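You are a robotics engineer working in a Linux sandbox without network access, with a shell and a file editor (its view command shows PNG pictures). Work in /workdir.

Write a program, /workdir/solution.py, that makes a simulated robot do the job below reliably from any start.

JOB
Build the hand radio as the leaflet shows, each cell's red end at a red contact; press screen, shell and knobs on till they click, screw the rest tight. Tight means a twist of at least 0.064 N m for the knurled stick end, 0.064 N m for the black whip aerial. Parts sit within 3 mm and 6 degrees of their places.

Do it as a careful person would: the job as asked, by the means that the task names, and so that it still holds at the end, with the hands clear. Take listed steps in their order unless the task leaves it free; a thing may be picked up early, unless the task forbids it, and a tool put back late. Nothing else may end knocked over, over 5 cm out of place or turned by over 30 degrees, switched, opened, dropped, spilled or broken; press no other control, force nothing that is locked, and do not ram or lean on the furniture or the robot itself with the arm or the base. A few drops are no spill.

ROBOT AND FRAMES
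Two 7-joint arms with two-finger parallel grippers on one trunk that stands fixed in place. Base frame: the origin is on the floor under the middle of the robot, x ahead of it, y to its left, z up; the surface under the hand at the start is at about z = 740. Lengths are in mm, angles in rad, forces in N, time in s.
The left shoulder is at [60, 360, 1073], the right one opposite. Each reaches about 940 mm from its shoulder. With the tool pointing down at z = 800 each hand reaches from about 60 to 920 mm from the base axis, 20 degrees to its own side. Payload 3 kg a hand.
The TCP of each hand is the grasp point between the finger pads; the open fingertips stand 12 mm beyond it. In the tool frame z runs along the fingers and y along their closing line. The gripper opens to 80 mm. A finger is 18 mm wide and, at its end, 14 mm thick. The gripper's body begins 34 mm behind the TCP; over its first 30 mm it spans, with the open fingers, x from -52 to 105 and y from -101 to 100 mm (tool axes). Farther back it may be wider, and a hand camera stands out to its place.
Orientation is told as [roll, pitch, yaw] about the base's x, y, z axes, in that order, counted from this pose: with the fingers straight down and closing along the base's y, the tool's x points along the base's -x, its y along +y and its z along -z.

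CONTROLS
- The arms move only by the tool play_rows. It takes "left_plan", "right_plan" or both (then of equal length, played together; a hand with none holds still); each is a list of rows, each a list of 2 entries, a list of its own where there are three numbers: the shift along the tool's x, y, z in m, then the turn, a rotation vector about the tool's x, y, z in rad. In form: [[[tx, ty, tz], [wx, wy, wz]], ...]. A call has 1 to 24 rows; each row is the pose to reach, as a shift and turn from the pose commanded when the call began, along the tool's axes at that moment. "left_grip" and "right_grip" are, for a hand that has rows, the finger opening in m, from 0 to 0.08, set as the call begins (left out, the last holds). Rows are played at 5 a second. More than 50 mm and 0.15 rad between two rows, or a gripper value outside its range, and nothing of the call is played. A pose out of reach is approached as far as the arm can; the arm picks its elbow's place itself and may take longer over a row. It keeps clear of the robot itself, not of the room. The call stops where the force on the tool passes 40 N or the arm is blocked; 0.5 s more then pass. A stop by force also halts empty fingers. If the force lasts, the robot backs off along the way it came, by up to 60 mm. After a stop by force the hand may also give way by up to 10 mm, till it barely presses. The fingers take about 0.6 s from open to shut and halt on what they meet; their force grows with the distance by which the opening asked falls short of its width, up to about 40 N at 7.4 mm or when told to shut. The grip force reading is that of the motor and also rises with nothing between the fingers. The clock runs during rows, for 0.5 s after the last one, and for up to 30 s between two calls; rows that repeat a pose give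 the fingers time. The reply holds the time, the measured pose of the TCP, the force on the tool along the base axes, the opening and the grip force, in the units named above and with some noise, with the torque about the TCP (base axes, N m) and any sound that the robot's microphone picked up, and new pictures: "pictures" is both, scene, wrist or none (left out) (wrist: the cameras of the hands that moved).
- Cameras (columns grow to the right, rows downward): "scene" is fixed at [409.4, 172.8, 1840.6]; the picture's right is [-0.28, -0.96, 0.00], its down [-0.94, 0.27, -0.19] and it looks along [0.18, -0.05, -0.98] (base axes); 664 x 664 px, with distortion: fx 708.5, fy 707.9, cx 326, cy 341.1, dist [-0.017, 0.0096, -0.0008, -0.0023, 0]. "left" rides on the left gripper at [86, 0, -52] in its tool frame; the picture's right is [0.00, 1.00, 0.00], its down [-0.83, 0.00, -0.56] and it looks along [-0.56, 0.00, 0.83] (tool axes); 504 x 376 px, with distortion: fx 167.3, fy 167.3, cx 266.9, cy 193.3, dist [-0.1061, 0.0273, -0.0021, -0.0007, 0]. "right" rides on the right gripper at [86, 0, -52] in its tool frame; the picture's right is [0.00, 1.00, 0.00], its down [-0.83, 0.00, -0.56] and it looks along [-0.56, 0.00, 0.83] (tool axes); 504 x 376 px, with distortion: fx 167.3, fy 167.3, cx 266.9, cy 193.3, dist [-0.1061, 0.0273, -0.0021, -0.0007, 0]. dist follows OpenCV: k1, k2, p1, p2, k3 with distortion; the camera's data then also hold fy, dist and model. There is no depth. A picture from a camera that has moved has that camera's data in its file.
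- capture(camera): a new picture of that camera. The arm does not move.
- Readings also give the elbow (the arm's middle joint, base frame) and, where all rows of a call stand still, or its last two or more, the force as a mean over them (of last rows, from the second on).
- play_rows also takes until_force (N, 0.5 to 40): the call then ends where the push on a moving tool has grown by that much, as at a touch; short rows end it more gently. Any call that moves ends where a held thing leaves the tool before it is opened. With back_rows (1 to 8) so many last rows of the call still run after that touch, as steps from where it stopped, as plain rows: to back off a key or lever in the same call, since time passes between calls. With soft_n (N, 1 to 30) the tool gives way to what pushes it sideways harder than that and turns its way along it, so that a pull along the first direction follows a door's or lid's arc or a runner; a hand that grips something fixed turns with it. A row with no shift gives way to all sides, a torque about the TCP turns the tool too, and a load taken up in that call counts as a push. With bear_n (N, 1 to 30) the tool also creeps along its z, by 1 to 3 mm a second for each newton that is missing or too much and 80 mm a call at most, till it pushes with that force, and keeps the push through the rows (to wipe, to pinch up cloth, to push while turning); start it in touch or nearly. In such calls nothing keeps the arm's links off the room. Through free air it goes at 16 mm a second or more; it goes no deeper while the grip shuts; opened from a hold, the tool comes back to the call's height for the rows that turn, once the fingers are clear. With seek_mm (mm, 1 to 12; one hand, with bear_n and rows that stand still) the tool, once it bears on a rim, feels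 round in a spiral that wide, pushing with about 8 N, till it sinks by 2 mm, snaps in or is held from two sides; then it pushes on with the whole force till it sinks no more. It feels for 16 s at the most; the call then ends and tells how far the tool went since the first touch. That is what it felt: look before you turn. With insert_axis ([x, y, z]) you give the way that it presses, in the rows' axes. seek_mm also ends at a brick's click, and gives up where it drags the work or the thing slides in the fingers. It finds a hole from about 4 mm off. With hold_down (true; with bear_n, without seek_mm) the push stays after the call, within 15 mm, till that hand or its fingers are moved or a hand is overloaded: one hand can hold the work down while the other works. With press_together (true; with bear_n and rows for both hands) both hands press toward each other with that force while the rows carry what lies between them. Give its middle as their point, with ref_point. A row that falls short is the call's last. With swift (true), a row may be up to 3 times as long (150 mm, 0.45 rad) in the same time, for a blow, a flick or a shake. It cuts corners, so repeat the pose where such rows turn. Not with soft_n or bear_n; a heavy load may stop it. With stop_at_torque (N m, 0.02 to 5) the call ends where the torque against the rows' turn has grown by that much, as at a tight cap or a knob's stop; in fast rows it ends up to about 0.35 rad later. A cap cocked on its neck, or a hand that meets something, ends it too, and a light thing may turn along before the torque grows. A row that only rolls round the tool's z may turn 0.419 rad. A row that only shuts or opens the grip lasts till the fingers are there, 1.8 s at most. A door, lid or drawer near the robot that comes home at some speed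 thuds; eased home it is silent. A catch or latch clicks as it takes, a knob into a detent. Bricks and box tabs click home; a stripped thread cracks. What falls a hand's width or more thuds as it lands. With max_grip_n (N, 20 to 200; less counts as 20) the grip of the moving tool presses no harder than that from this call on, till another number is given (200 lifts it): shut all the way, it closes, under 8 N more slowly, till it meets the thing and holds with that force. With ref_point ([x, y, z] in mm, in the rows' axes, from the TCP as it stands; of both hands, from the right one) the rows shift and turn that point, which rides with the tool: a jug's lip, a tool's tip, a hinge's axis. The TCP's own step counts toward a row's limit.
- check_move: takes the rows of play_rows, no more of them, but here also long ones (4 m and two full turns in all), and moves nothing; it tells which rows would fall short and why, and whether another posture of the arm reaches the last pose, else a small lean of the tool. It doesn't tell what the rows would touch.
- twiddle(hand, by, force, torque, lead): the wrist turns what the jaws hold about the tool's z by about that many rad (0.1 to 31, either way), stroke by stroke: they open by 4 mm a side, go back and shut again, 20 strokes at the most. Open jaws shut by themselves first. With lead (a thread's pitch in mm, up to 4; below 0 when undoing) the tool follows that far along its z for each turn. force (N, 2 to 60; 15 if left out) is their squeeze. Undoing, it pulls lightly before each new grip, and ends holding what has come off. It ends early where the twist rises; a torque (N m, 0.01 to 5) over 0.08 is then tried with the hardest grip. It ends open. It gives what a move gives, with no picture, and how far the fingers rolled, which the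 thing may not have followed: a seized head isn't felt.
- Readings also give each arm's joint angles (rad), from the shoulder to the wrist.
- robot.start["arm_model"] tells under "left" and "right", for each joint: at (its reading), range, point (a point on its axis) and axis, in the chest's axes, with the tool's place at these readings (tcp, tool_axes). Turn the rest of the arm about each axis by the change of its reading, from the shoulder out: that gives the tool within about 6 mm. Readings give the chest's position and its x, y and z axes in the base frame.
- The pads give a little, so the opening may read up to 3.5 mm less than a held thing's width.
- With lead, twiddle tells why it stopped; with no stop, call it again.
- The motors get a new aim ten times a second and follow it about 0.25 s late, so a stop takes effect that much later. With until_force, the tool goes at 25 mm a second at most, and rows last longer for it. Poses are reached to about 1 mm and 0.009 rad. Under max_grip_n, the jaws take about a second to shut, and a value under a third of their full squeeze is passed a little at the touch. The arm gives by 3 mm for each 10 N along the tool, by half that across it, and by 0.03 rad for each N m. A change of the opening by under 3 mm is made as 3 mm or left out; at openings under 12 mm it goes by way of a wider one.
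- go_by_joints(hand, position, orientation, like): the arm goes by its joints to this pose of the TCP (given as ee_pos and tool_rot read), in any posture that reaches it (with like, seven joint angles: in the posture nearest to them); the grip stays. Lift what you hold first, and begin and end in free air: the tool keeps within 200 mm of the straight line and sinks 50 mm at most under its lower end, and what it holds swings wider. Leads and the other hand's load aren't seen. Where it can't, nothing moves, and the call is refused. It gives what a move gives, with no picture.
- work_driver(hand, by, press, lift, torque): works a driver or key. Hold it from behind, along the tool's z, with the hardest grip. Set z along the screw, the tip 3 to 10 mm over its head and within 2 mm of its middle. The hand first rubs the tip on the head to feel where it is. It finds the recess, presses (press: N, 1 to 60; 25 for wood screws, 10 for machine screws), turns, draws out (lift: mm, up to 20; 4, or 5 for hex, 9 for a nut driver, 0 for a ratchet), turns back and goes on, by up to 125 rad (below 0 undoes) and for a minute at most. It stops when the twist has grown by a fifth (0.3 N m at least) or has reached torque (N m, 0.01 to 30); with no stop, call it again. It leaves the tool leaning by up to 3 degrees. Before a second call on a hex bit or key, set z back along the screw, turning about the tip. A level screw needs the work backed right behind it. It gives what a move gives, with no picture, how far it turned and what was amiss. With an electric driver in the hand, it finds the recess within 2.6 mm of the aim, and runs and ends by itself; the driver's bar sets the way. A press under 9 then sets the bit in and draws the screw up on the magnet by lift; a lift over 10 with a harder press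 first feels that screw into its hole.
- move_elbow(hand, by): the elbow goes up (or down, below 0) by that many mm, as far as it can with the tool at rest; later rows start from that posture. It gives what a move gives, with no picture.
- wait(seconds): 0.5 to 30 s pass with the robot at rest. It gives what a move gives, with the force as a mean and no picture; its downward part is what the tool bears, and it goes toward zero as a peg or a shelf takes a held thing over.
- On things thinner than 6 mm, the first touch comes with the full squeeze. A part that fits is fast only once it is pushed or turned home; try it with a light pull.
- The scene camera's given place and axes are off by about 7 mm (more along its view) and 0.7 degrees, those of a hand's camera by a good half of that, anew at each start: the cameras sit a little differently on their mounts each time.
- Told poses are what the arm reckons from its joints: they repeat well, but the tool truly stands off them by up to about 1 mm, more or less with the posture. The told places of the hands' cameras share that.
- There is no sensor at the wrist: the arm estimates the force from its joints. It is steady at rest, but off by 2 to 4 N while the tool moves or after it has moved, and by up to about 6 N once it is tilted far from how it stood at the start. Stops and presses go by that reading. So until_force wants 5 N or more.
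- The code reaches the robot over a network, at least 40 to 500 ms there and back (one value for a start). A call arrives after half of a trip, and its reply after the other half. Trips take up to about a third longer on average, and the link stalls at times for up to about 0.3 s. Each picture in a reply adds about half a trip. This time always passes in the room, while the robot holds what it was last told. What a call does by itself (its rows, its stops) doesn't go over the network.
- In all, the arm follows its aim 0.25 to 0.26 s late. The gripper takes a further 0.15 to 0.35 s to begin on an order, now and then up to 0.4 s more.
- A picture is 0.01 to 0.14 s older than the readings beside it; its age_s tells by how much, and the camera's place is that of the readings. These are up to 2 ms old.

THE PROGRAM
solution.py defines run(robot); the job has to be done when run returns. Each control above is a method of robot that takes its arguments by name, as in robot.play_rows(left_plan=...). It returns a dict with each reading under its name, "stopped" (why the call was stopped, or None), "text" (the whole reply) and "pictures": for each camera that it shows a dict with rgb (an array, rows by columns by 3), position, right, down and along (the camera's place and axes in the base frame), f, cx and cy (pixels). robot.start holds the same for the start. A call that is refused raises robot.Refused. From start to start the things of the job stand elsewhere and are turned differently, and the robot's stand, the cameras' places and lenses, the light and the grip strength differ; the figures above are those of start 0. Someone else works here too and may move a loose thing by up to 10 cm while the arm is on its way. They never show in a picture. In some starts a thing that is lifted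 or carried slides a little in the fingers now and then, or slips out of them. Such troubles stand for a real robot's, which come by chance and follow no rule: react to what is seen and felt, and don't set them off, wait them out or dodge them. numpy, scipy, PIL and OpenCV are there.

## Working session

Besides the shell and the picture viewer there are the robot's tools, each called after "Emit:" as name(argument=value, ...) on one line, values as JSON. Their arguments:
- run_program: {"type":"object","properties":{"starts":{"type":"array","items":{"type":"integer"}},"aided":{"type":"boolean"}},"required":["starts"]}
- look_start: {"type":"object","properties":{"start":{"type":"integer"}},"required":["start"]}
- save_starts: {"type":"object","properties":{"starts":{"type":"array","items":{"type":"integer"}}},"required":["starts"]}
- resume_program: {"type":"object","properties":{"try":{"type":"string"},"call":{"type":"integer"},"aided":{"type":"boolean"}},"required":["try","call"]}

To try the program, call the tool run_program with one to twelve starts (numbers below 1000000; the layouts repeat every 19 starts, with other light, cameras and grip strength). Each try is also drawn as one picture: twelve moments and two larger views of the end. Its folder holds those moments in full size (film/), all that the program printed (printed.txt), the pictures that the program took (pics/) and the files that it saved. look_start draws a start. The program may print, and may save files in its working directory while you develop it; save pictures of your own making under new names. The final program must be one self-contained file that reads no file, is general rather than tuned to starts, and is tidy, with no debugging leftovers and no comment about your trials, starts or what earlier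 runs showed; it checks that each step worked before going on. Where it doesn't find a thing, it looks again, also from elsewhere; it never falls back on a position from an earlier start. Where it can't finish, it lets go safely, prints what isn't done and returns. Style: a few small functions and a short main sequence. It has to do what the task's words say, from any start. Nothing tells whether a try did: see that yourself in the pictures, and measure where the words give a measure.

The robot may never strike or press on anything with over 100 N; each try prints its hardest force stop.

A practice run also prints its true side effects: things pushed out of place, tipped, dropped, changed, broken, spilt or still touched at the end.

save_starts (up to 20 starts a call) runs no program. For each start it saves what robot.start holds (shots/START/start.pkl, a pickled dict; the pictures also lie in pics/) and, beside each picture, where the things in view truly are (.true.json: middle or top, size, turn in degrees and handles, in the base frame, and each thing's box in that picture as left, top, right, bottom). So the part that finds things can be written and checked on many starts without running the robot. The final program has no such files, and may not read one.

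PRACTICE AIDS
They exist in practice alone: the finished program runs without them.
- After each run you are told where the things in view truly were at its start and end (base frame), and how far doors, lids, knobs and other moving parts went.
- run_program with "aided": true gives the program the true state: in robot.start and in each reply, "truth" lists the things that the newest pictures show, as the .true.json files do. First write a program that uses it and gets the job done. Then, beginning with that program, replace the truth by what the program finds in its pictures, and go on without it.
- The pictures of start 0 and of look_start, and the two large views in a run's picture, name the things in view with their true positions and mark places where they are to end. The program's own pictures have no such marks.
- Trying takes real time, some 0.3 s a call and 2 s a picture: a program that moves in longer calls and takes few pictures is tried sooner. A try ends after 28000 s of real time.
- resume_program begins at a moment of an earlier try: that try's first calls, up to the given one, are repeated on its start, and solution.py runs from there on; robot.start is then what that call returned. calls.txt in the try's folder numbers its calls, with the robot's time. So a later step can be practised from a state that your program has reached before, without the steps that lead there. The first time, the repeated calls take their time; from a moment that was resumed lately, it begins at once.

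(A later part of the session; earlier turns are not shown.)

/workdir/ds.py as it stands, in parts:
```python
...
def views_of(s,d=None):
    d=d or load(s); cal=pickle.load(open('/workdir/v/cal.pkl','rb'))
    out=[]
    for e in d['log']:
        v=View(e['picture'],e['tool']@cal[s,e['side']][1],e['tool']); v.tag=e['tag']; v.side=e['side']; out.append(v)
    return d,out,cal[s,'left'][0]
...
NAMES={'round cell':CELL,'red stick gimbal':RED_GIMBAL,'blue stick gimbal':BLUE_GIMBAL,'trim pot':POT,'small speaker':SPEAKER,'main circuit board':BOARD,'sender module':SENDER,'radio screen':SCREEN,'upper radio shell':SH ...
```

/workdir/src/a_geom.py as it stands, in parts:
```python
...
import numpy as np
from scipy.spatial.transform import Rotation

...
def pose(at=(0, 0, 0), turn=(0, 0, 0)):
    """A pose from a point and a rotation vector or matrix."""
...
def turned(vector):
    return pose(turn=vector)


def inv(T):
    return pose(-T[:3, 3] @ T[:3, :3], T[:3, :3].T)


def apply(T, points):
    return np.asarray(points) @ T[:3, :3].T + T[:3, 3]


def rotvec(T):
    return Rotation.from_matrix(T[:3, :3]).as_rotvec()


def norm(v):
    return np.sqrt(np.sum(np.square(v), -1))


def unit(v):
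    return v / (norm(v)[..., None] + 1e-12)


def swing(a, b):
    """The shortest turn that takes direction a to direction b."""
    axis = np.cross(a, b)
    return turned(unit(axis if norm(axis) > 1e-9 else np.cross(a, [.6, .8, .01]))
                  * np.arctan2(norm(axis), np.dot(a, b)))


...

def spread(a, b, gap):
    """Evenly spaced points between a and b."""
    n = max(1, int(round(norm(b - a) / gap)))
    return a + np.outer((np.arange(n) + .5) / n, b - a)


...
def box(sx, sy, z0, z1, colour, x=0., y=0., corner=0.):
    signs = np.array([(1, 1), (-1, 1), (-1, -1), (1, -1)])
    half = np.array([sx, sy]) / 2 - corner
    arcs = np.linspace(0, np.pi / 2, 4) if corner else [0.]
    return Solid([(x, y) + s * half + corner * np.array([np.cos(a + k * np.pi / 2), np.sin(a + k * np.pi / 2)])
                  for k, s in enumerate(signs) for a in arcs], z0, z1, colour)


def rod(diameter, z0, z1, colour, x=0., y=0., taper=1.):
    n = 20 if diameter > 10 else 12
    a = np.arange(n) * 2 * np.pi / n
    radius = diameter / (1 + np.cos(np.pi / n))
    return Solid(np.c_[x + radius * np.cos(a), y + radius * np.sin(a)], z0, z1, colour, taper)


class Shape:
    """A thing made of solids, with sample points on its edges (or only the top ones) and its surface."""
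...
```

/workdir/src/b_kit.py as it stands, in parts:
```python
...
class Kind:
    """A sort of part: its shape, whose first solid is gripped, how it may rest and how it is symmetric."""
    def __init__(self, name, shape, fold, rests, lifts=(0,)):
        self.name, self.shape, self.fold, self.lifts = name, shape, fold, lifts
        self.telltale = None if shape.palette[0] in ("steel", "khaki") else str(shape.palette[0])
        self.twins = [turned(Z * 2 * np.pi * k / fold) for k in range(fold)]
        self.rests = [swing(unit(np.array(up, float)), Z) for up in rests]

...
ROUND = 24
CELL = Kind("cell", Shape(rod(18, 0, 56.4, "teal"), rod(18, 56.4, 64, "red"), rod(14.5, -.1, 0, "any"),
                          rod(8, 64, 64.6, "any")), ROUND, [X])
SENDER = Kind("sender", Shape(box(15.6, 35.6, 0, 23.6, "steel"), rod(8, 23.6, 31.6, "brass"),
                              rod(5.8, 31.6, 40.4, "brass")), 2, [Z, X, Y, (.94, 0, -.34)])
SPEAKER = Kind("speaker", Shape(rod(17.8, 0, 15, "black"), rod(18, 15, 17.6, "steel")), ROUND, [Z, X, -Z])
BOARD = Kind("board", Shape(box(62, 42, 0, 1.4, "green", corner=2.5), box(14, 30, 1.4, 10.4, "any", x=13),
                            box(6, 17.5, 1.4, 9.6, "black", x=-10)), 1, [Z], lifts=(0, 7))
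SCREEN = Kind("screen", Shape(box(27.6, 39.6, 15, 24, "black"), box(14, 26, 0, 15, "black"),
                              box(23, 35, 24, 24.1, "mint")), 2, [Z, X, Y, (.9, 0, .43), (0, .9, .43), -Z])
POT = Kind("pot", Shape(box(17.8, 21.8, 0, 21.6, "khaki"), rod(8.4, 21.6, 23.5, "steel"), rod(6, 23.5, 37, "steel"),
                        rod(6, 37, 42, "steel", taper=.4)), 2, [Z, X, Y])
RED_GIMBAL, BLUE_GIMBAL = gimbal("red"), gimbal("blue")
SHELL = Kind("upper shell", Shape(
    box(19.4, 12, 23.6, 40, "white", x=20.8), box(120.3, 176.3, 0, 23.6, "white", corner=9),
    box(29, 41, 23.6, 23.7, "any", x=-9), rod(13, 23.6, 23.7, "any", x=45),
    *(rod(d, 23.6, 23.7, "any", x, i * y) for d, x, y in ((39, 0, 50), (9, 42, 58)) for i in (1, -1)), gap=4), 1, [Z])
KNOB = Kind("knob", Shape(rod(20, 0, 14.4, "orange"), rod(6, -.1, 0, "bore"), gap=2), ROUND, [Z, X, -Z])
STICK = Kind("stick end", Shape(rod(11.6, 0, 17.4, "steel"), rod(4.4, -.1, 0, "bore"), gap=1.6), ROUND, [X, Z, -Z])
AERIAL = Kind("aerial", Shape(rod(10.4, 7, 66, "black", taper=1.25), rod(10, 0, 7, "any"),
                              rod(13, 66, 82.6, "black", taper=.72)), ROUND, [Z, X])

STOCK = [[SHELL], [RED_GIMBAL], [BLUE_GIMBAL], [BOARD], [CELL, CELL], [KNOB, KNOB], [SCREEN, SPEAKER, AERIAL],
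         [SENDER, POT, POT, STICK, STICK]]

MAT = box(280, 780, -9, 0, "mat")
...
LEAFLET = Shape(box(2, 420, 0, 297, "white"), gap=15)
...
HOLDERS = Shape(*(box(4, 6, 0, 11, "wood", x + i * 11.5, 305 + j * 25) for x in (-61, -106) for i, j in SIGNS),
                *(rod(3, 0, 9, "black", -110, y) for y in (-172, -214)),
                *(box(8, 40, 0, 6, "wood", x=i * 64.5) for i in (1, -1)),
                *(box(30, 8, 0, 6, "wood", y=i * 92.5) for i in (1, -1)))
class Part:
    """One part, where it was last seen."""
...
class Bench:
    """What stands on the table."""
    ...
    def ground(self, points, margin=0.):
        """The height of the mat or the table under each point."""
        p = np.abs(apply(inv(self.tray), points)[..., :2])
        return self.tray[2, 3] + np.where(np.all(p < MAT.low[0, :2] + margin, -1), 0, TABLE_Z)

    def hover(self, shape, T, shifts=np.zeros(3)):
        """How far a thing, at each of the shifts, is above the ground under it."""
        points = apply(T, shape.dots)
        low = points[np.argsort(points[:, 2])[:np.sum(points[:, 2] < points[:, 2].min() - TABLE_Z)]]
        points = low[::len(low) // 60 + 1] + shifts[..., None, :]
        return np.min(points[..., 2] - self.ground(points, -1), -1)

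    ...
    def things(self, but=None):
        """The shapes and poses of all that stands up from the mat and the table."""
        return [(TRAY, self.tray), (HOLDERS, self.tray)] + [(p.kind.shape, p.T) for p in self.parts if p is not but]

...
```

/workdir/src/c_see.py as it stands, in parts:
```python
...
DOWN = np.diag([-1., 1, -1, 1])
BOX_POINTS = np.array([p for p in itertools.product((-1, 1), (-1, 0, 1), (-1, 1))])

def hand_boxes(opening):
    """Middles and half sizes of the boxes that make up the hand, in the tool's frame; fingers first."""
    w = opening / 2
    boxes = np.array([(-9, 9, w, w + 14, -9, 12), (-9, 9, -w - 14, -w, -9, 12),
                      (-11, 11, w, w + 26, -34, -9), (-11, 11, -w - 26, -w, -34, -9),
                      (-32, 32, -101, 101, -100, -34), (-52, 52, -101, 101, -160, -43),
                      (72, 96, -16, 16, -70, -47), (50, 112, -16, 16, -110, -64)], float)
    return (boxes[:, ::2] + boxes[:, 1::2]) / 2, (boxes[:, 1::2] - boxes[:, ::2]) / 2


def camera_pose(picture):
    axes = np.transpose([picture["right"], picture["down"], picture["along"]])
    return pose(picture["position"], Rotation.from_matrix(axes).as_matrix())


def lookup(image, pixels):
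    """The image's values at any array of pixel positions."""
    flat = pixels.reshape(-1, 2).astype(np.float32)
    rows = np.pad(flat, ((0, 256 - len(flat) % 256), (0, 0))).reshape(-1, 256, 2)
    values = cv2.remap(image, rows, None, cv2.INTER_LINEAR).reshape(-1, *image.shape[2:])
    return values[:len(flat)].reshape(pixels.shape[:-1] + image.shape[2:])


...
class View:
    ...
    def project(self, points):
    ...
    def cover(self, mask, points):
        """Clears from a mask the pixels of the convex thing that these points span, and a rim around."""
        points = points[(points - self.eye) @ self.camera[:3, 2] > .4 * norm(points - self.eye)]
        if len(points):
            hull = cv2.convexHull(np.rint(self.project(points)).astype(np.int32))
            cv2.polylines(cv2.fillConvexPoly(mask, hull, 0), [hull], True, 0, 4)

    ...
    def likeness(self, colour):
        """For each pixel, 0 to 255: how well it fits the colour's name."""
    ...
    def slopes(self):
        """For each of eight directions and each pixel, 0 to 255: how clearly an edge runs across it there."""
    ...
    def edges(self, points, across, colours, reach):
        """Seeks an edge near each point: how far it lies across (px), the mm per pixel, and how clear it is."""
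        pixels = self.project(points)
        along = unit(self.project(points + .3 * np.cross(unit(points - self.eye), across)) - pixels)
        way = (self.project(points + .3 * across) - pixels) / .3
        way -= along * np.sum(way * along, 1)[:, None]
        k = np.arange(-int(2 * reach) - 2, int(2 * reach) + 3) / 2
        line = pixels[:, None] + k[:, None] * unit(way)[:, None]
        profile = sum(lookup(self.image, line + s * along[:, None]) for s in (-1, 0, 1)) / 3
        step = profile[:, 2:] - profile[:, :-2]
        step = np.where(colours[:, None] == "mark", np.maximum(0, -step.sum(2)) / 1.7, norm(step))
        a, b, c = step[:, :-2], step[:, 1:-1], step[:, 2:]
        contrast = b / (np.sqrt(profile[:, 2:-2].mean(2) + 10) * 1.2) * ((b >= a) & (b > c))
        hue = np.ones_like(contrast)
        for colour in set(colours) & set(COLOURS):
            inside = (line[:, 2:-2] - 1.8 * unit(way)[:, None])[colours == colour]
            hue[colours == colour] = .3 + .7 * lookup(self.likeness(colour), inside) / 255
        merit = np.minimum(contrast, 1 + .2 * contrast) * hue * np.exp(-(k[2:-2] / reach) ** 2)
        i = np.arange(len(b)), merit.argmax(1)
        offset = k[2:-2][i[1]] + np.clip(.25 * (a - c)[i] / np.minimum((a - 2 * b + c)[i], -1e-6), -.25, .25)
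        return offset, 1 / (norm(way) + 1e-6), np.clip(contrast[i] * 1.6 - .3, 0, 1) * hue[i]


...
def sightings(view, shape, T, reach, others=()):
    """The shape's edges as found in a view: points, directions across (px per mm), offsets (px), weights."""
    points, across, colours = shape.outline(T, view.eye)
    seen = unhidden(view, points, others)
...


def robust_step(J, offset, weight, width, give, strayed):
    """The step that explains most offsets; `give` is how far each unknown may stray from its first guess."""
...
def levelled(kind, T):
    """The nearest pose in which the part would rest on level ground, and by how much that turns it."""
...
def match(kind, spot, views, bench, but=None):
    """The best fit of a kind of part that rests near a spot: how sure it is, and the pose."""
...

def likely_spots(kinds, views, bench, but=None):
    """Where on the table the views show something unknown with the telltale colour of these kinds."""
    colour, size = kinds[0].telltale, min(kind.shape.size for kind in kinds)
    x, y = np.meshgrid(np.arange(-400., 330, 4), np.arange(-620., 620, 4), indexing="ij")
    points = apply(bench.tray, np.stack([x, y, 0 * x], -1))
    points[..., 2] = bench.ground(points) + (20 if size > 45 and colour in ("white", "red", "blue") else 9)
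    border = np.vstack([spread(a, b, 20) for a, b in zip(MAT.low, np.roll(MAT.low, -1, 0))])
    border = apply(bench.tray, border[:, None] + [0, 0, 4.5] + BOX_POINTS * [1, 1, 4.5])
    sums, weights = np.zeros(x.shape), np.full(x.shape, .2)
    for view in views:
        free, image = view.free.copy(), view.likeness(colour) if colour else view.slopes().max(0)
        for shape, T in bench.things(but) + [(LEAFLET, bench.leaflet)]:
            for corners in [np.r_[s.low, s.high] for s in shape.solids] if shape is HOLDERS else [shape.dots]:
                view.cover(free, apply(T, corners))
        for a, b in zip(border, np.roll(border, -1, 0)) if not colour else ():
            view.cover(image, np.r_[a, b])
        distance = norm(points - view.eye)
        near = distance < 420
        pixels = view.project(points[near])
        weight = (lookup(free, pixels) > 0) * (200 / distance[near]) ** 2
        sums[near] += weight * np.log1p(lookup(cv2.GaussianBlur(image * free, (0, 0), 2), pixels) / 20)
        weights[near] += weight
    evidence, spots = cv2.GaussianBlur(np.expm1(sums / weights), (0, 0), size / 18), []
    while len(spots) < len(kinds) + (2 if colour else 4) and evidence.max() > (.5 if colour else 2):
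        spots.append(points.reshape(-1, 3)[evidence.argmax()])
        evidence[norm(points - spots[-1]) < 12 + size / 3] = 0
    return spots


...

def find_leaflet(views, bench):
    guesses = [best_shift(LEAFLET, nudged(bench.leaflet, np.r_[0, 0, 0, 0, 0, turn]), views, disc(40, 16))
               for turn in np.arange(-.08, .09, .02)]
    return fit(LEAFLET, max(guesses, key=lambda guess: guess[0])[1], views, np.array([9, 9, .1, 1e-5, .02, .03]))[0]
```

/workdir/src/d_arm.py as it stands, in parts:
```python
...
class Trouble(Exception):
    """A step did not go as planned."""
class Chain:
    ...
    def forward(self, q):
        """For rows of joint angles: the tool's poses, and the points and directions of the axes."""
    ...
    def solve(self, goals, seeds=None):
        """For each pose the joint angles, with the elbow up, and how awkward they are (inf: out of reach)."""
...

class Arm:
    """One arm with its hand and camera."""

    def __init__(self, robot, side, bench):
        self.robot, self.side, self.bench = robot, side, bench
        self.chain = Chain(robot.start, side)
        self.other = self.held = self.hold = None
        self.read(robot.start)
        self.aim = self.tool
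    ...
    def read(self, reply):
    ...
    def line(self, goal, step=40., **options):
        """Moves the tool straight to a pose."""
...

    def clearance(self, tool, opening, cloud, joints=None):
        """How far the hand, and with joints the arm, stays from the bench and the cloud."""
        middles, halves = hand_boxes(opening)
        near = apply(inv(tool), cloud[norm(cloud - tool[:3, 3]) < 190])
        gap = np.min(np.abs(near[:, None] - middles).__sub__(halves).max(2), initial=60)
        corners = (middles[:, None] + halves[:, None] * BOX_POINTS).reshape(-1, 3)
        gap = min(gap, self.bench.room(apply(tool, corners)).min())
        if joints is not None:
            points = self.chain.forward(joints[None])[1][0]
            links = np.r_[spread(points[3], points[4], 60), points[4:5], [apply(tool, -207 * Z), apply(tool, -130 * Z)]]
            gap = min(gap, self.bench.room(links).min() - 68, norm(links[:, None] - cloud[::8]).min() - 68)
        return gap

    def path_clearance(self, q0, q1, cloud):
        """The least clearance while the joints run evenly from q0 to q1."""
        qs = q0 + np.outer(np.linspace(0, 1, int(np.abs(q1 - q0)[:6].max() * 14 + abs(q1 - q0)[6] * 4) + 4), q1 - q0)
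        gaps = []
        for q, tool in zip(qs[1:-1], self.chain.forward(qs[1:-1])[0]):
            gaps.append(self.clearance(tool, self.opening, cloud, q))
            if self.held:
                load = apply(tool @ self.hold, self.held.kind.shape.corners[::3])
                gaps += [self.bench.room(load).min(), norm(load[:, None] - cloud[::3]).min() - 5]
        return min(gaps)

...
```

```bash
cd /workdir && python3 - <<'E'
import re
s=open('/workdir/src/a_geom.py').read()
s=s.replace('''def unit(v):''','''def cross(a, b):
    a, b = np.asarray(a), np.asarray(b)
    return a[..., [1, 2, 0]] * b[..., [2, 0, 1]] - a[..., [2, 0, 1]] * b[..., [1, 2, 0]]


def unit(v):''').replace('np.cross','cross')
s=s.replace('''def spread(''','''def lean(T):
    """How far a pose's z stands off the vertical."""
    return np.arccos(min(1, abs(T[2, 2])))


def spread(''')
open('/workdir/src/a_geom.py','w').write(s)
for f in ('c_see','d_arm'):
    s=open(f'/workdir/src/{f}.py').read().replace('np.cross','cross'); open(f'/workdir/src/{f}.py','w').write(s)

s=open('/workdir/src/c_see.py').read()
i=s.index('def hand_boxes'); j=s.index('def camera_pose')
s=s[:i]+'''def hand_boxes(opening, stroke=0.):
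    """Middles and half sizes of the hand's boxes in the tool's frame; first the fingers, which open by a stroke."""
    a, b = opening / 2, (opening + stroke) / 2
    boxes = np.array([(-9, 9, a, b + 14, -9, 12), (-9, 9, -b - 14, -a, -9, 12),
                      (-11, 11, a + 3, b + 26, -34, -9), (-11, 11, -b - 26, -a - 3, -34, -9),
                      (-32, 32, -101, 101, -100, -34), (-52, 52, -101, 101, -160, -43),
                      (72, 96, -16, 16, -70, -47), (50, 112, -16, 16, -110, -64)], float)
    return (boxes[:, ::2] + boxes[:, 1::2]) / 2, (boxes[:, 1::2] - boxes[:, ::2]) / 2


'''+s[j:]
i=s.index('def likely_spots'); j=s.index('def find_leaflet')
s=s[:i]+'''class Survey:
    """Where on the table some views show things that are not known yet."""

    def __init__(self, views, bench, but=None):
        x, y = np.meshgrid(np.arange(-420., 330, 4), np.arange(-640., 640, 4), indexing="ij")
        self.points = apply(bench.tray, np.stack([x, y, 0 * x], -1))
        self.points[..., 2] = bench.ground(self.points) + 9
        self.open, self.layers = bench.room(self.points) > 0, []
        border = np.vstack([spread(a, b, 20) for a, b in zip(MAT.low, np.roll(MAT.low, -1, 0))])
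        border = apply(bench.tray, border[:, None] + [0, 0, 4.5] + BOX_POINTS * [1, 1, 4.5])
        for view in views:
            distance, busy = norm(self.points - view.eye), view.slopes().max(0)
            near = distance < 420
            for a, b in zip(border, np.roll(border, -1, 0)):
                view.cover(busy, np.r_[a, b])
            self.layers.append((view, view.free.copy(), busy, near, view.project(self.points[near]),
                                (200 / distance[near]) ** 2))
        for shape, T in bench.things(but) + [(LEAFLET, bench.leaflet)]:
            self.explain(shape, T)

    def explain(self, shape, T):
        """Leaves a known thing out from now on."""
        for points in [np.r_[s.low, s.high] for s in shape.solids] if shape is HOLDERS else [shape.dots]:
            for view, free, *_ in self.layers:
                view.cover(free, apply(T, points))

    def spot(self, kind, tried):
        """The likeliest place for a kind of part, away from those tried; None if there is none."""
        sums, weights = np.zeros(self.open.shape), np.full(self.open.shape, .2)
        for view, free, busy, near, pixels, weight in self.layers:
            image = cv2.GaussianBlur((view.likeness(kind.telltale) if kind.telltale else busy) * free, (0, 0), 2)
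            weight = weight * (lookup(free, pixels) > 0)
            sums[near] += weight * np.log1p(lookup(image, pixels) / 20)
            weights[near] += weight
        evidence = cv2.GaussianBlur(np.expm1(sums / weights) * self.open, (0, 0), kind.shape.size / 18)
        for spot in tried:
            evidence[norm(self.points - spot) < 12 + kind.shape.size / 4] = 0
        if evidence.max() > (.5 if kind.telltale else 1.5):
            return self.points.reshape(-1, 3)[evidence.argmax()]


'''+s[j:]
s+='''

def drift(view, anchors, others):
    """By how much a view shows things, given as shape and pose, shifted from where they are known to be."""
    shift = np.zeros(3)
    for reach in (2.5, 2, 1.5, 1.2):
        moved = [(shape, pose(shift) @ T) for shape, T in anchors]
        found = [sightings(view, shape, T, reach, others + moved[:k] + moved[k + 1:])
                 for k, (shape, T) in enumerate(moved)]
        _, across, offset, weight = map(np.concatenate, zip(*found))
        shift += robust_step(across, offset, weight, reach * .7, np.array([2, 2, .15]), shift)
    return shift, np.sum(weight * np.exp(-(offset / .8) ** 2)) / (len(weight) + 5)
'''
open('/workdir/src/c_see.py','w').write(s)

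s=open('/workdir/src/b_kit.py').read()
s=s.replace('''BOARD = Kind("board", Shape(box(62, 42, 0, 1.4, "green", corner=2.5), box(14, 30, 1.4, 10.4, "any", x=13),
''','''BOARD = Kind("board", Shape(box(14, 30, 1.4, 10.4, "any", x=13), box(62, 42, 0, 1.4, "green", corner=2.5),
''')
s=s.replace('''        self.telltale = None if shape.palette[0] in ("steel", "khaki") else str(shape.palette[0])
''','''        colour = max(sorted(set(shape.colours)), key=list(shape.colours).count)
        self.telltale = None if colour in ("steel", "khaki") else colour
''')
s=s.replace('rod(10.4, 7, 66, "black", taper=1.25), rod(10, 0, 7, "any"),\n                              rod(13, 66, 82.6, "black", taper=.72))','rod(12.6, 50, 68, "black"), rod(10.4, 7, 50, "black", taper=1.21), rod(10, 0, 7, "any"),\n                              rod(12.6, 68, 82.6, "black", taper=.74))')
s=s.replace('''STOCK = [[SHELL], [RED_GIMBAL], [BLUE_GIMBAL], [BOARD], [CELL, CELL], [KNOB, KNOB], [SCREEN, SPEAKER, AERIAL],
         [SENDER, POT, POT, STICK, STICK]]
''','''STOCK = [SHELL, RED_GIMBAL, BLUE_GIMBAL, BOARD, CELL, CELL, KNOB, KNOB, SCREEN, AERIAL, SPEAKER,
         SENDER, POT, POT, STICK, STICK]
''')
open('/workdir/src/b_kit.py','w').write(s)

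s=open('/workdir/src/d_arm.py').read()
i=s.index('    def clearance('); j=s.index('    def path_clearance')
s=s[:i]+'''    def clearance(self, tool, cloud, joints):
        """How far the arm's links stay from the bench and the cloud."""
        points = self.chain.forward(joints[None])[1][0]
        links = np.r_[spread(points[3], points[4], 60), points[4:5], apply(tool, [-207 * Z, -150 * Z])]
        return min(self.bench.room(links).min(), norm(links[:, None] - cloud[::8]).min()) - 68

'''+s[j:]
s=s.replace("gaps.append(self.clearance(tool, self.opening, cloud, q))","gaps += [self.clearance(tool, cloud, q), hand_clearance(self.bench, tool, cloud, self.opening)[0]]")
s=s.replace('''class Arm:''','''def hand_clearance(bench, tool, cloud, opening, stroke=0., shifts=np.zeros((1, 3)), most=30.):
    """How far the hand, at each of the shifts along its axes, stays from the bench and the cloud."""
    middles, halves = hand_boxes(opening, stroke)
    corners = (middles[:, None] + halves[:, None] * BOX_POINTS).reshape(-1, 3)
    gaps = bench.room(apply(tool, corners + shifts[:, None])).min(1)
    cloud = apply(inv(tool), cloud[norm(cloud - tool[:3, 3]) < 220])
    for middle, half in zip(middles, halves):
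        near = cloud[np.all((cloud > middle - half + shifts.min(0) - most)
                            & (cloud < middle + half + shifts.max(0) + most), 1)]
        gaps = np.minimum(gaps, (np.abs(near - middle - shifts[:, None]) - half).max(2).min(1, initial=most))
    return gaps


class Arm:''')
open('/workdir/src/d_arm.py','w').write(s)
E
cat > src/e_plan.py <<'E'
from d_arm import *  # DEV


# ---------------------------------------------------------------- planning

HOVER = 45
SPINS = np.arange(12) * np.pi / 6


def viewpoint(arm, target, radius, seen=(), like=None, near=95., but=None, along=None):
    """A pose like a given one from which the hand's camera sees a ball whole, from a new side or along a line."""
    like = arm.tool if like is None else like
    heading, options = np.arctan2(-like[1, 0], -like[0, 0]), []
    for spin, tilt in itertools.product(heading + SPINS, (0, .3, .55)):
        turn = turned(Z * spin) @ turned(-Y * tilt) @ DOWN
        cost = norm(rotvec(turn @ inv(like))) * .35
        for ahead, aside, far in itertools.product((.1, .32, .55), (-.7, -.35, 0, .35, .7), (1, 1.3, 1.7)):
            if abs(ahead - .32) + radius / (near * far) < .52 or (ahead == .32 and not aside):
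                ray = turn[:3, :3] @ unit(np.array([-np.tan(ahead), aside, 1]))
                gain = min([1., *(np.arccos(min(1, ray @ r)) for r in seen)]) if along is None else 2 * ray @ along
                options.append((cost - 2 * gain + far + 4 * max(0, ray[2] + .66) + .1 * abs(aside),
                                target - near * far * ray - turn[:3, :3] @ arm.mount[:3, 3], turn))
    options.sort(key=lambda option: option[0])
    cloud, others = arm.bench.cloud(), arm.bench.cloud(but)
    others = others[(norm(others - target) < 130) & (norm(others - target) > radius)]
    for k in range(0, len(options), 120):
        poses = [pose(at, turn[:3, :3]) for _, at, turn in options[k:k + 120]]
        for T, q, cramp in zip(poses, *arm.chain.solve(poses)):
            if cramp < 1 and min(arm.clearance(T, cloud, q), hand_clearance(arm.bench, T, cloud, arm.opening)) > 16:
                sight = spread(target, apply(T, arm.mount[:3, 3]), 6)
                if but is None or k > 300 or norm(sight[:, None] - others).min(initial=99) > 7:
                    return T, q
    raise Trouble("there is no place to look from")


class Grip:
    """A way to lay the fingers on a part: their axes in its frame, and the shifts that the TCP may take."""

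    def __init__(self, part, closing, pitch):
        shape = part.kind.shape
        low, high = shape.solids[0].low, shape.solids[0].high
        middle, along = (low.mean(0) + high.mean(0)) / 2, turned(closing * pitch)[:3, :3] @ -Z
        self.part, self.width = part, np.ptp(low @ closing)
        self.frame = pose(middle, np.transpose([cross(closing, along), closing, along]))
        self.pick = part.T @ self.frame
        self.shifts = None

    def prepare(self, bench, cloud):
        """Weighs the shifts by how well the pads hold there and how clear the hand stays."""
        solid, way = self.part.kind.shape.solids[0], cross(self.frame[:3, 1], Z)
        flat = self.part.kind.fold != ROUND
        patch = spread(solid.low.mean(0), solid.high.mean(0), 1)
        if flat:
            side = np.ptp(solid.low @ way) / 2 * way
            patch = (patch[:, None] + spread(-side, side, 2)).reshape(-1, 3)
        patch = apply(inv(self.frame), patch)
        shifts = np.array([(x, 0, z) for x in np.arange(-22, 23, 1.) for z in np.arange(-26, 12, 1.)])
        shifts = shifts[(shifts[:, 0] % 2 == 0) | (self.width < 13)]
        on = patch - shifts[:, None]
        touch = np.clip(np.minimum(9 - np.abs(on[..., 0]), np.minimum(12 - on[..., 2], on[..., 2] + 9)) / 3, 0, 1)
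        share = touch.sum(1) / (65 if flat else 12)
        shifts, touch, share = (a[share > .3] for a in (shifts, touch, share))
        self.centres = apply(self.frame, touch @ patch / touch.sum(1)[:, None])
        self.costs, self.shifts = 2 * np.maximum(0, 1 - share) + .2 / (1 + share), shifts
        own = apply(inv(self.frame), self.part.kind.shape.dots)
        own = own[(np.abs(own[:, 1]) > self.width / 2 + 1) | (own[:, 2] < shifts[:, 2].min() - 9)]
        self.weigh(hand_clearance(bench, self.pick, apply(self.pick, own), self.width + 2, 10, shifts, 3), 1, 2)
        if len(self.shifts):
            self.weigh(hand_clearance(bench, self.pick, cloud, self.width, 6, self.shifts, 3), .8, 2.5)

    def weigh(self, gaps, least, ample):
        self.costs = self.costs + .25 * np.maximum(0, ample - gaps)
        self.shifts, self.costs, self.centres = (a[gaps > least] for a in (self.shifts, self.costs, self.centres))

    def best_hold(self, goal, bench, cloud):
        """The cost, and the part's pose in the hand, of the best shift for setting it down at a goal."""
        if self.shifts is None:
            self.prepare(bench, cloud)
        if not len(self.shifts):
            return np.inf, None
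        gaps = hand_clearance(bench, goal @ self.frame, cloud, self.width, 4, self.shifts, 2)
        lever = norm(((self.centres - self.part.kind.shape.middle) @ goal[:3, :3].T)[:, :2])
        costs = np.where(gaps > .3, self.costs + lever / 25 + .3 * np.maximum(0, 1.5 - gaps), np.inf)
        return costs.min(), inv(self.frame @ pose(self.shifts[costs.argmin()]))


def grips(part):
    """The grips that come at a part from above, with the fingers closing about level."""
    T, closings = part.T, [X, Y, -X, -Y]
    if part.kind.fold == ROUND:
        level = unit(cross(T[2, :3], Z)) if lean(T) > .02 else X
        closings = [level, -level] if lean(T) > .2 else [turned(Z * spin)[:3, :3] @ level for spin in SPINS]
    pitches = np.arange(-36, 36) * np.pi / 36 if lean(T) > .5 else np.arange(-3, 4) * np.pi / 18
    found = [Grip(part, c, pitch) for c in closings for pitch in pitches if abs(T[2, :3] @ c) < .42]
    return [grip for grip in found if grip.pick[2, 2] < -.6]


class Carry:
    """A plan: which arm takes a part how, and where to."""

    def __init__(self, cost, arm, grip, hold, goal):
        self.cost, self.arm, self.width, self.hold, self.goal = cost, arm, grip.width, hold, goal


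def plan_carry(part, goals_for, arms, bench):
    """The cheapest way to carry a part to one of the goals, with costs, that each grip has; None if none."""
    cloud, options, plans = bench.cloud(part), [], []
    candidates = [(grip, goals) for grip in grips(part) for goals in [goals_for(grip)] if goals]
    for arm in arms if candidates else ():
        cramps = reach_costs(arm, [grip.pick for grip, _ in candidates], cloud)
        options += [(cost + cramp + .6 * lean(grip.pick) + .08 * np.arccos(np.clip(
            grip.pick[:3, 1] @ (goal @ grip.frame)[:3, 1], -1, 1)), arm, grip, goal)
            for (grip, goals), cramp in zip(candidates, cramps) if cramp < np.inf for cost, goal in goals]
    options.sort(key=lambda option: option[0])
    while options and (not plans or options[0][0] < min(plan.cost for plan in plans) - .4) and len(plans) < 30:
        options = [option for option in options if option[2].shifts is None or len(option[2].shifts)]
        batch, options = options[:60], options[60:]
        for arm in arms:
            mine = [option for option in batch if option[1] is arm]
            for (cost, _, grip, goal), cramp in zip(mine, reach_costs(arm, [o[3] @ o[2].frame for o in mine], cloud)):
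                if cost + cramp < min([np.inf] + [plan.cost - .1 for plan in plans]):
                    extra, hold = grip.best_hold(goal, bench, cloud)
                    plans += [Carry(cost + cramp + extra, arm, grip, hold, goal)] * int(extra < np.inf)
    return min(plans, key=lambda plan: plan.cost, default=None)


def reach_costs(arm, tools, cloud):
    """How awkward it is for an arm to come down to each pose; inf where it cannot."""
    if not tools:
        return []
    joints, low = arm.chain.solve([pose(Z * 8) @ T for T in tools])
    high = arm.chain.solve([pose(Z * (HOVER + 12)) @ T for T in tools], joints)[1]
    return [cost if cost < 2 and arm.clearance(T, cloud, q) > 5 else np.inf
            for T, q, cost in zip(tools, joints, np.maximum(low, high))]


def seat_goals(kind, seat, most_lean):
    """For each grip, the ways to end in a seat with the hand nearly upright."""
    def goals(grip):
        ends = [seat @ twin for twin in kind.twins[::1 + (kind.fold == ROUND)]]
        if kind.fold == ROUND and lean(seat) > 1:
            ends = [seat @ swing(grip.frame[:3, 1], way) for way in (seat[0, :3], -seat[0, :3])]
            ends = [seat @ turned(Z * rotvec(inv(seat) @ end)[2]) for end in ends]
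        return [(3 * lean(end @ grip.frame), end) for end in ends if (end @ grip.frame)[2, 2] < -np.cos(most_lean)]
    return goals


def rest_goals(kind, up, spot, bench, askew):
    """For each grip, the ways to set the part down at a spot, with `up` on top or at most `askew` off it."""
    def goals(grip):
        found, wanted = [], up @ grip.frame[:3, :3]
        for off in (0, .09, -.09, .17, -.17, .26, -.26):
            tilt = np.arctan2(wanted[0], -wanted[2]) + off
            if abs(off) <= askew and abs(wanted[1]) < .1 and abs(tilt) < .93:
                T = turned(Y * tilt) @ DOWN @ inv(grip.frame)
                T = pose(spot - apply(T, kind.shape.middle)) @ T
                T = pose(Z * (.3 - bench.hover(kind.shape, T))) @ T
                found += [(4 * abs(off) + .6 * abs(tilt), pose(spot, Z * spin) @ pose(-spot) @ T) for spin in SPINS]
        return found
    return goals


def free_spots(bench, part, toward):
    """A few clear and level places for setting a part down, the best first."""
    x, y = np.meshgrid(np.arange(-300., 100, 12), np.arange(-420., 420, 12))
    points = apply(bench.tray, np.c_[x.ravel(), y.ravel(), 0 * x.ravel()])
    points[:, 2] = bench.ground(points)
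    radius = part.kind.shape.size / 2
    room = cKDTree(bench.cloud(part)[:, :2]).query(points[:, :2])[0] - radius
    level = bench.ground(points, radius + 12) == bench.ground(points, -radius - 12)
    costs = np.where(level & (room > 28), norm((points - toward)[:, :2]) / 120 - np.minimum(room, 75) / 40, np.inf)
    spots = []
    while len(spots) < 3 and costs.min() < np.inf:
        spots.append(points[costs.argmin()])
        costs[norm(points - spots[-1]) < 60] = np.inf
    return spots
E
sed -i 's/^from scipy.spatial.transform import Rotation/from scipy.spatial import cKDTree\nfrom scipy.spatial.transform import Rotation/' src/a_geom.py
cat > t10.py <<'E'
from ds import *
from e_plan import *
import time
class Rb: pass
def seats():
    S=[(CELL,pose((-44,y,16),X*np.pi/2)@pose(-CELL.shape.middle)) for y in(48.5,-48.5)]
    S+=[(k,pose(p)) for k,p in[(SENDER,(45,0,4.5)),(SPEAKER,(-43,0,4.5)),(BOARD,(1.5,0,8.5)),(SCREEN,(-8.6,0,10)),(POT,(42,58,4.5)),(POT,(42,-58,4.5)),(RED_GIMBAL,(0,50,4.5)),(BLUE_GIMBAL,(0,-50,4.5)),(SHELL,(0,0,11.9)),(KNOB,(42,58,36)),(KNOB,(42,-58,36)),(STICK,(0,50,43)),(STICK,(0,-50,43)),(AERIAL,(45,0,36))]]
    return S
def show(p,part):
    G=inv(p.hold); pk=part.T@G; pl=p.goal@G
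    return f"{p.arm.side[0]} c{p.cost:.2f} w{p.width:.0f} tcp{G[:3,3].round(0)} close{G[:3,1].round(1)} lean {np.degrees(lean(pk)):.0f}/{np.degrees(lean(pl)):.0f} tilt {np.degrees(lean(p.goal)):.0f}"
for s in map(int,sys.argv[1:]):
    d,vs,tray=views_of(s); B=Bench(tray); r=Rb(); r.start=d['start']; arms=[Arm(r,h,B) for h in('left','right')]
    for i,t in enumerate(d['truth']):
        K=NAMES[t['name']]; sc,T=match(K,np.array(t['centre']),[v for v in vs if v.tag==i],B); B.parts.append(Part(K,T,sc))
    print('start',s)
    for K,S in seats():
        S=tray@S; part=min([p for p in B.parts if p.kind is K and not p.seated],key=lambda p:norm(p.middle-S[:3,3]))
        for k in range(3):
            t0=time.process_time()
            p=plan_carry(part,seat_goals(K,S,.2),arms,B)
            if p: print(' ',K.name,show(p,part),round(time.process_time()-t0,1)); break
            for up in (Z,part.T[2,:3]) if K is not CELL else (unit(part.T[2,:3]*[1,1,0]),):
              for sp in free_spots(B,part,np.array([480,0,0])):
                p=plan_carry(part,rest_goals(K,up,sp,B,.27),arms,B)
                if p: break
              if p: break
            if not p: print('  FAIL',K.name); break
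            print('   park',K.name,part.middle.round(),round(np.degrees(lean(part.T))),show(p,part),sp.round(),round(time.process_time()-t0,1)); part.T=levelled(K,p.goal)[0]; part.T[2,3]-=B.hover(K.shape,part.T)
        part.T=S; part.seated=True
E
export OMP_NUM_THREADS=1; time (python3 t10.py 0 > v/o0 2>&1 & python3 t10.py 5 > v/o1 2>&1; wait; cat v/o0 v/o1)
```

```text
start 0
  cell l c0.58 w18 tcp[ 9.  0. 36.] close[ 0. -1.  0.] lean 0/0 tilt 90 0.1
   park cell [536. 379. 749.] 90 l c2.46 w18 tcp[ 8.  1. 54.] close[-0.1  1.   0. ] lean 30/30 tilt 90 [413.  51. 740.] 0.6
  cell l c1.03 w18 tcp[ 9.  1. 27.] close[ 0.1 -1.   0. ] lean 5/5 tilt 90 0.2
  FAIL sender
  speaker l c1.32 w18 tcp[ 2. -3. 20.] close[0.9 0.5 0. ] lean 0/0 tilt 0 1.3
  board l c2.01 w30 tcp[13.  0. 17.] close[ 0. -1.  0.] lean 0/0 tilt 0 0.2
  screen l c0.10 w40 tcp[ 0.  0. 24.] close[ 0. -1.  0.] lean 0/0 tilt 0 0.1
  pot l c0.16 w18 tcp[ 0.  0. 24.] close[-1.  0.  0.] lean 0/0 tilt 0 0.1
  pot l c0.18 w18 tcp[ 0.  0. 22.] close[-1.  0.  0.] lean 0/0 tilt 0 0.1
  red gimbal l c1.22 w44 tcp[16.  0. 28.] close[ 0. -1.  0.] lean 0/0 tilt 0 1.0
   park blue gimbal [899. 416. 764.] 0 l c0.76 w44 tcp[-1.  0. 18.] close[ 0. -1.  0.] lean 30/30 tilt 0 [425.  51. 740.] 0.2
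  blue gimbal l c1.23 w44 tcp[16.  0. 28.] close[ 0. -1.  0.] lean 0/0 tilt 0 1.2
  upper shell r c0.75 w12 tcp[14.  0. 38.] close[0. 1. 0.] lean 0/0 tilt 0 0.2
  knob l c0.48 w20 tcp[ 6. -0. 14.] close[-0. -1.  0.] lean 0/0 tilt 0 0.4
  knob l c0.47 w20 tcp[ 5. -3. 14.] close[-0.5 -0.9  0. ] lean 0/0 tilt 0 0.4
   park stick end [534.  30. 746.] 90 l c0.11 w12 tcp[ 9. -2.  9.] close[0.2 1.  0. ] lean 0/0 tilt 90 [485.   3. 740.] 1.9
   park stick end [485.   3. 746.] 90 l c3.48 w12 tcp[10. -2. 12.] close[0.2 1.  0. ] lean 25/50 tilt 15 [485.   3. 740.] 1.0
  stick end l c0.11 w12 tcp[ 5. -3. 15.] close[0.5 0.9 0. ] lean 0/0 tilt 0 0.2
  FAIL stick end
  aerial r c0.60 w13 tcp[ 5. -3. 60.] close[0.5 0.9 0. ] lean 0/0 tilt 0 0.2
start 5
  cell l c0.58 w18 tcp[ 9.  0. 36.] close[ 0. -1.  0.] lean 0/0 tilt 90 0.1
  cell r c0.70 w18 tcp[ 9. -2. 28.] close[0.2 1.  0. ] lean 0/0 tilt 90 0.2
  sender l c0.16 w16 tcp[ 0.  0. 21.] close[1. 0. 0.] lean 0/0 tilt 0 0.1
  speaker l c1.31 w18 tcp[-0. -4. 20.] close[1. 0. 0.] lean 0/0 tilt 0 1.4
  board l c2.01 w30 tcp[13.  0. 17.] close[0. 1. 0.] lean 0/0 tilt 0 0.2
   park screen [589. 374. 756.] 64 l c0.82 w28 tcp[ 0.  1. 20.] close[-1.  0.  0.] lean 34/30 tilt 0 [374.  10. 739.] 0.2
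  screen l c0.14 w40 tcp[ 0.  0. 24.] close[ 0. -1.  0.] lean 0/0 tilt 0 0.1
   park pot [476.  65. 748.] 90 r c1.90 w22 tcp[ 9.  0. 18.] close[ 0. -1.  0.] lean 50/30 tilt 10 [470.  58. 739.] 0.5
  pot l c0.09 w18 tcp[ 0.  0. 22.] close[1. 0. 0.] lean 0/0 tilt 0 0.1
  pot r c0.14 w22 tcp[ 0.  0. 21.] close[0. 1. 0.] lean 0/0 tilt 0 0.2
  red gimbal l c1.71 w44 tcp[16.  0. 28.] close[0. 1. 0.] lean 12/0 tilt 0 0.6
  blue gimbal l c2.39 w44 tcp[ 0. 17. 28.] close[1. 0. 0.] lean 10/10 tilt 0 0.1
  upper shell r c0.75 w12 tcp[14.  0. 38.] close[0. 1. 0.] lean 0/0 tilt 0 0.2
  knob l c0.34 w20 tcp[ 6. -2. 13.] close[-0.4 -0.9  0. ] lean 1/0 tilt 0 0.4
  knob l c0.38 w20 tcp[ 5.  3. 14.] close[-0.5  0.9  0. ] lean 0/0 tilt 0 0.4
   park stick end [ 462. -240.  745.] 90 l c3.36 w12 tcp[11.  2. 17.] close[ 0.1 -1.   0. ] lean 50/35 tilt 5 [482.  -2. 739.] 0.9
  stick end l c0.11 w12 tcp[-1. -2. 15.] close[ 0.9 -0.5  0. ] lean 0/0 tilt 0 0.2
   park stick end [ 491. -403.  746.] 88 r c0.21 w12 tcp[ 9. -2.  9.] close[0.2 1.  0. ] lean 3/3 tilt 88 [482.  -2. 739.] 0.4
   park stick end [482.  -2. 745.] 90 r c3.39 w12 tcp[10. -2. 17.] close[-0.2 -1.   0. ] lean 50/35 tilt 5 [482.  -2. 739.] 0.8
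  stick end l c0.11 w12 tcp[-1. -0. 15.] close[-0.5  0.9  0. ] lean 0/0 tilt 0 0.2
  aerial r c0.09 w13 tcp[ 5. -3. 60.] close[0.5 0.9 0. ] lean 0/0 tilt 0 0.2
real	0m21.787s
user	0m34.729s
sys	0m0.599s
```

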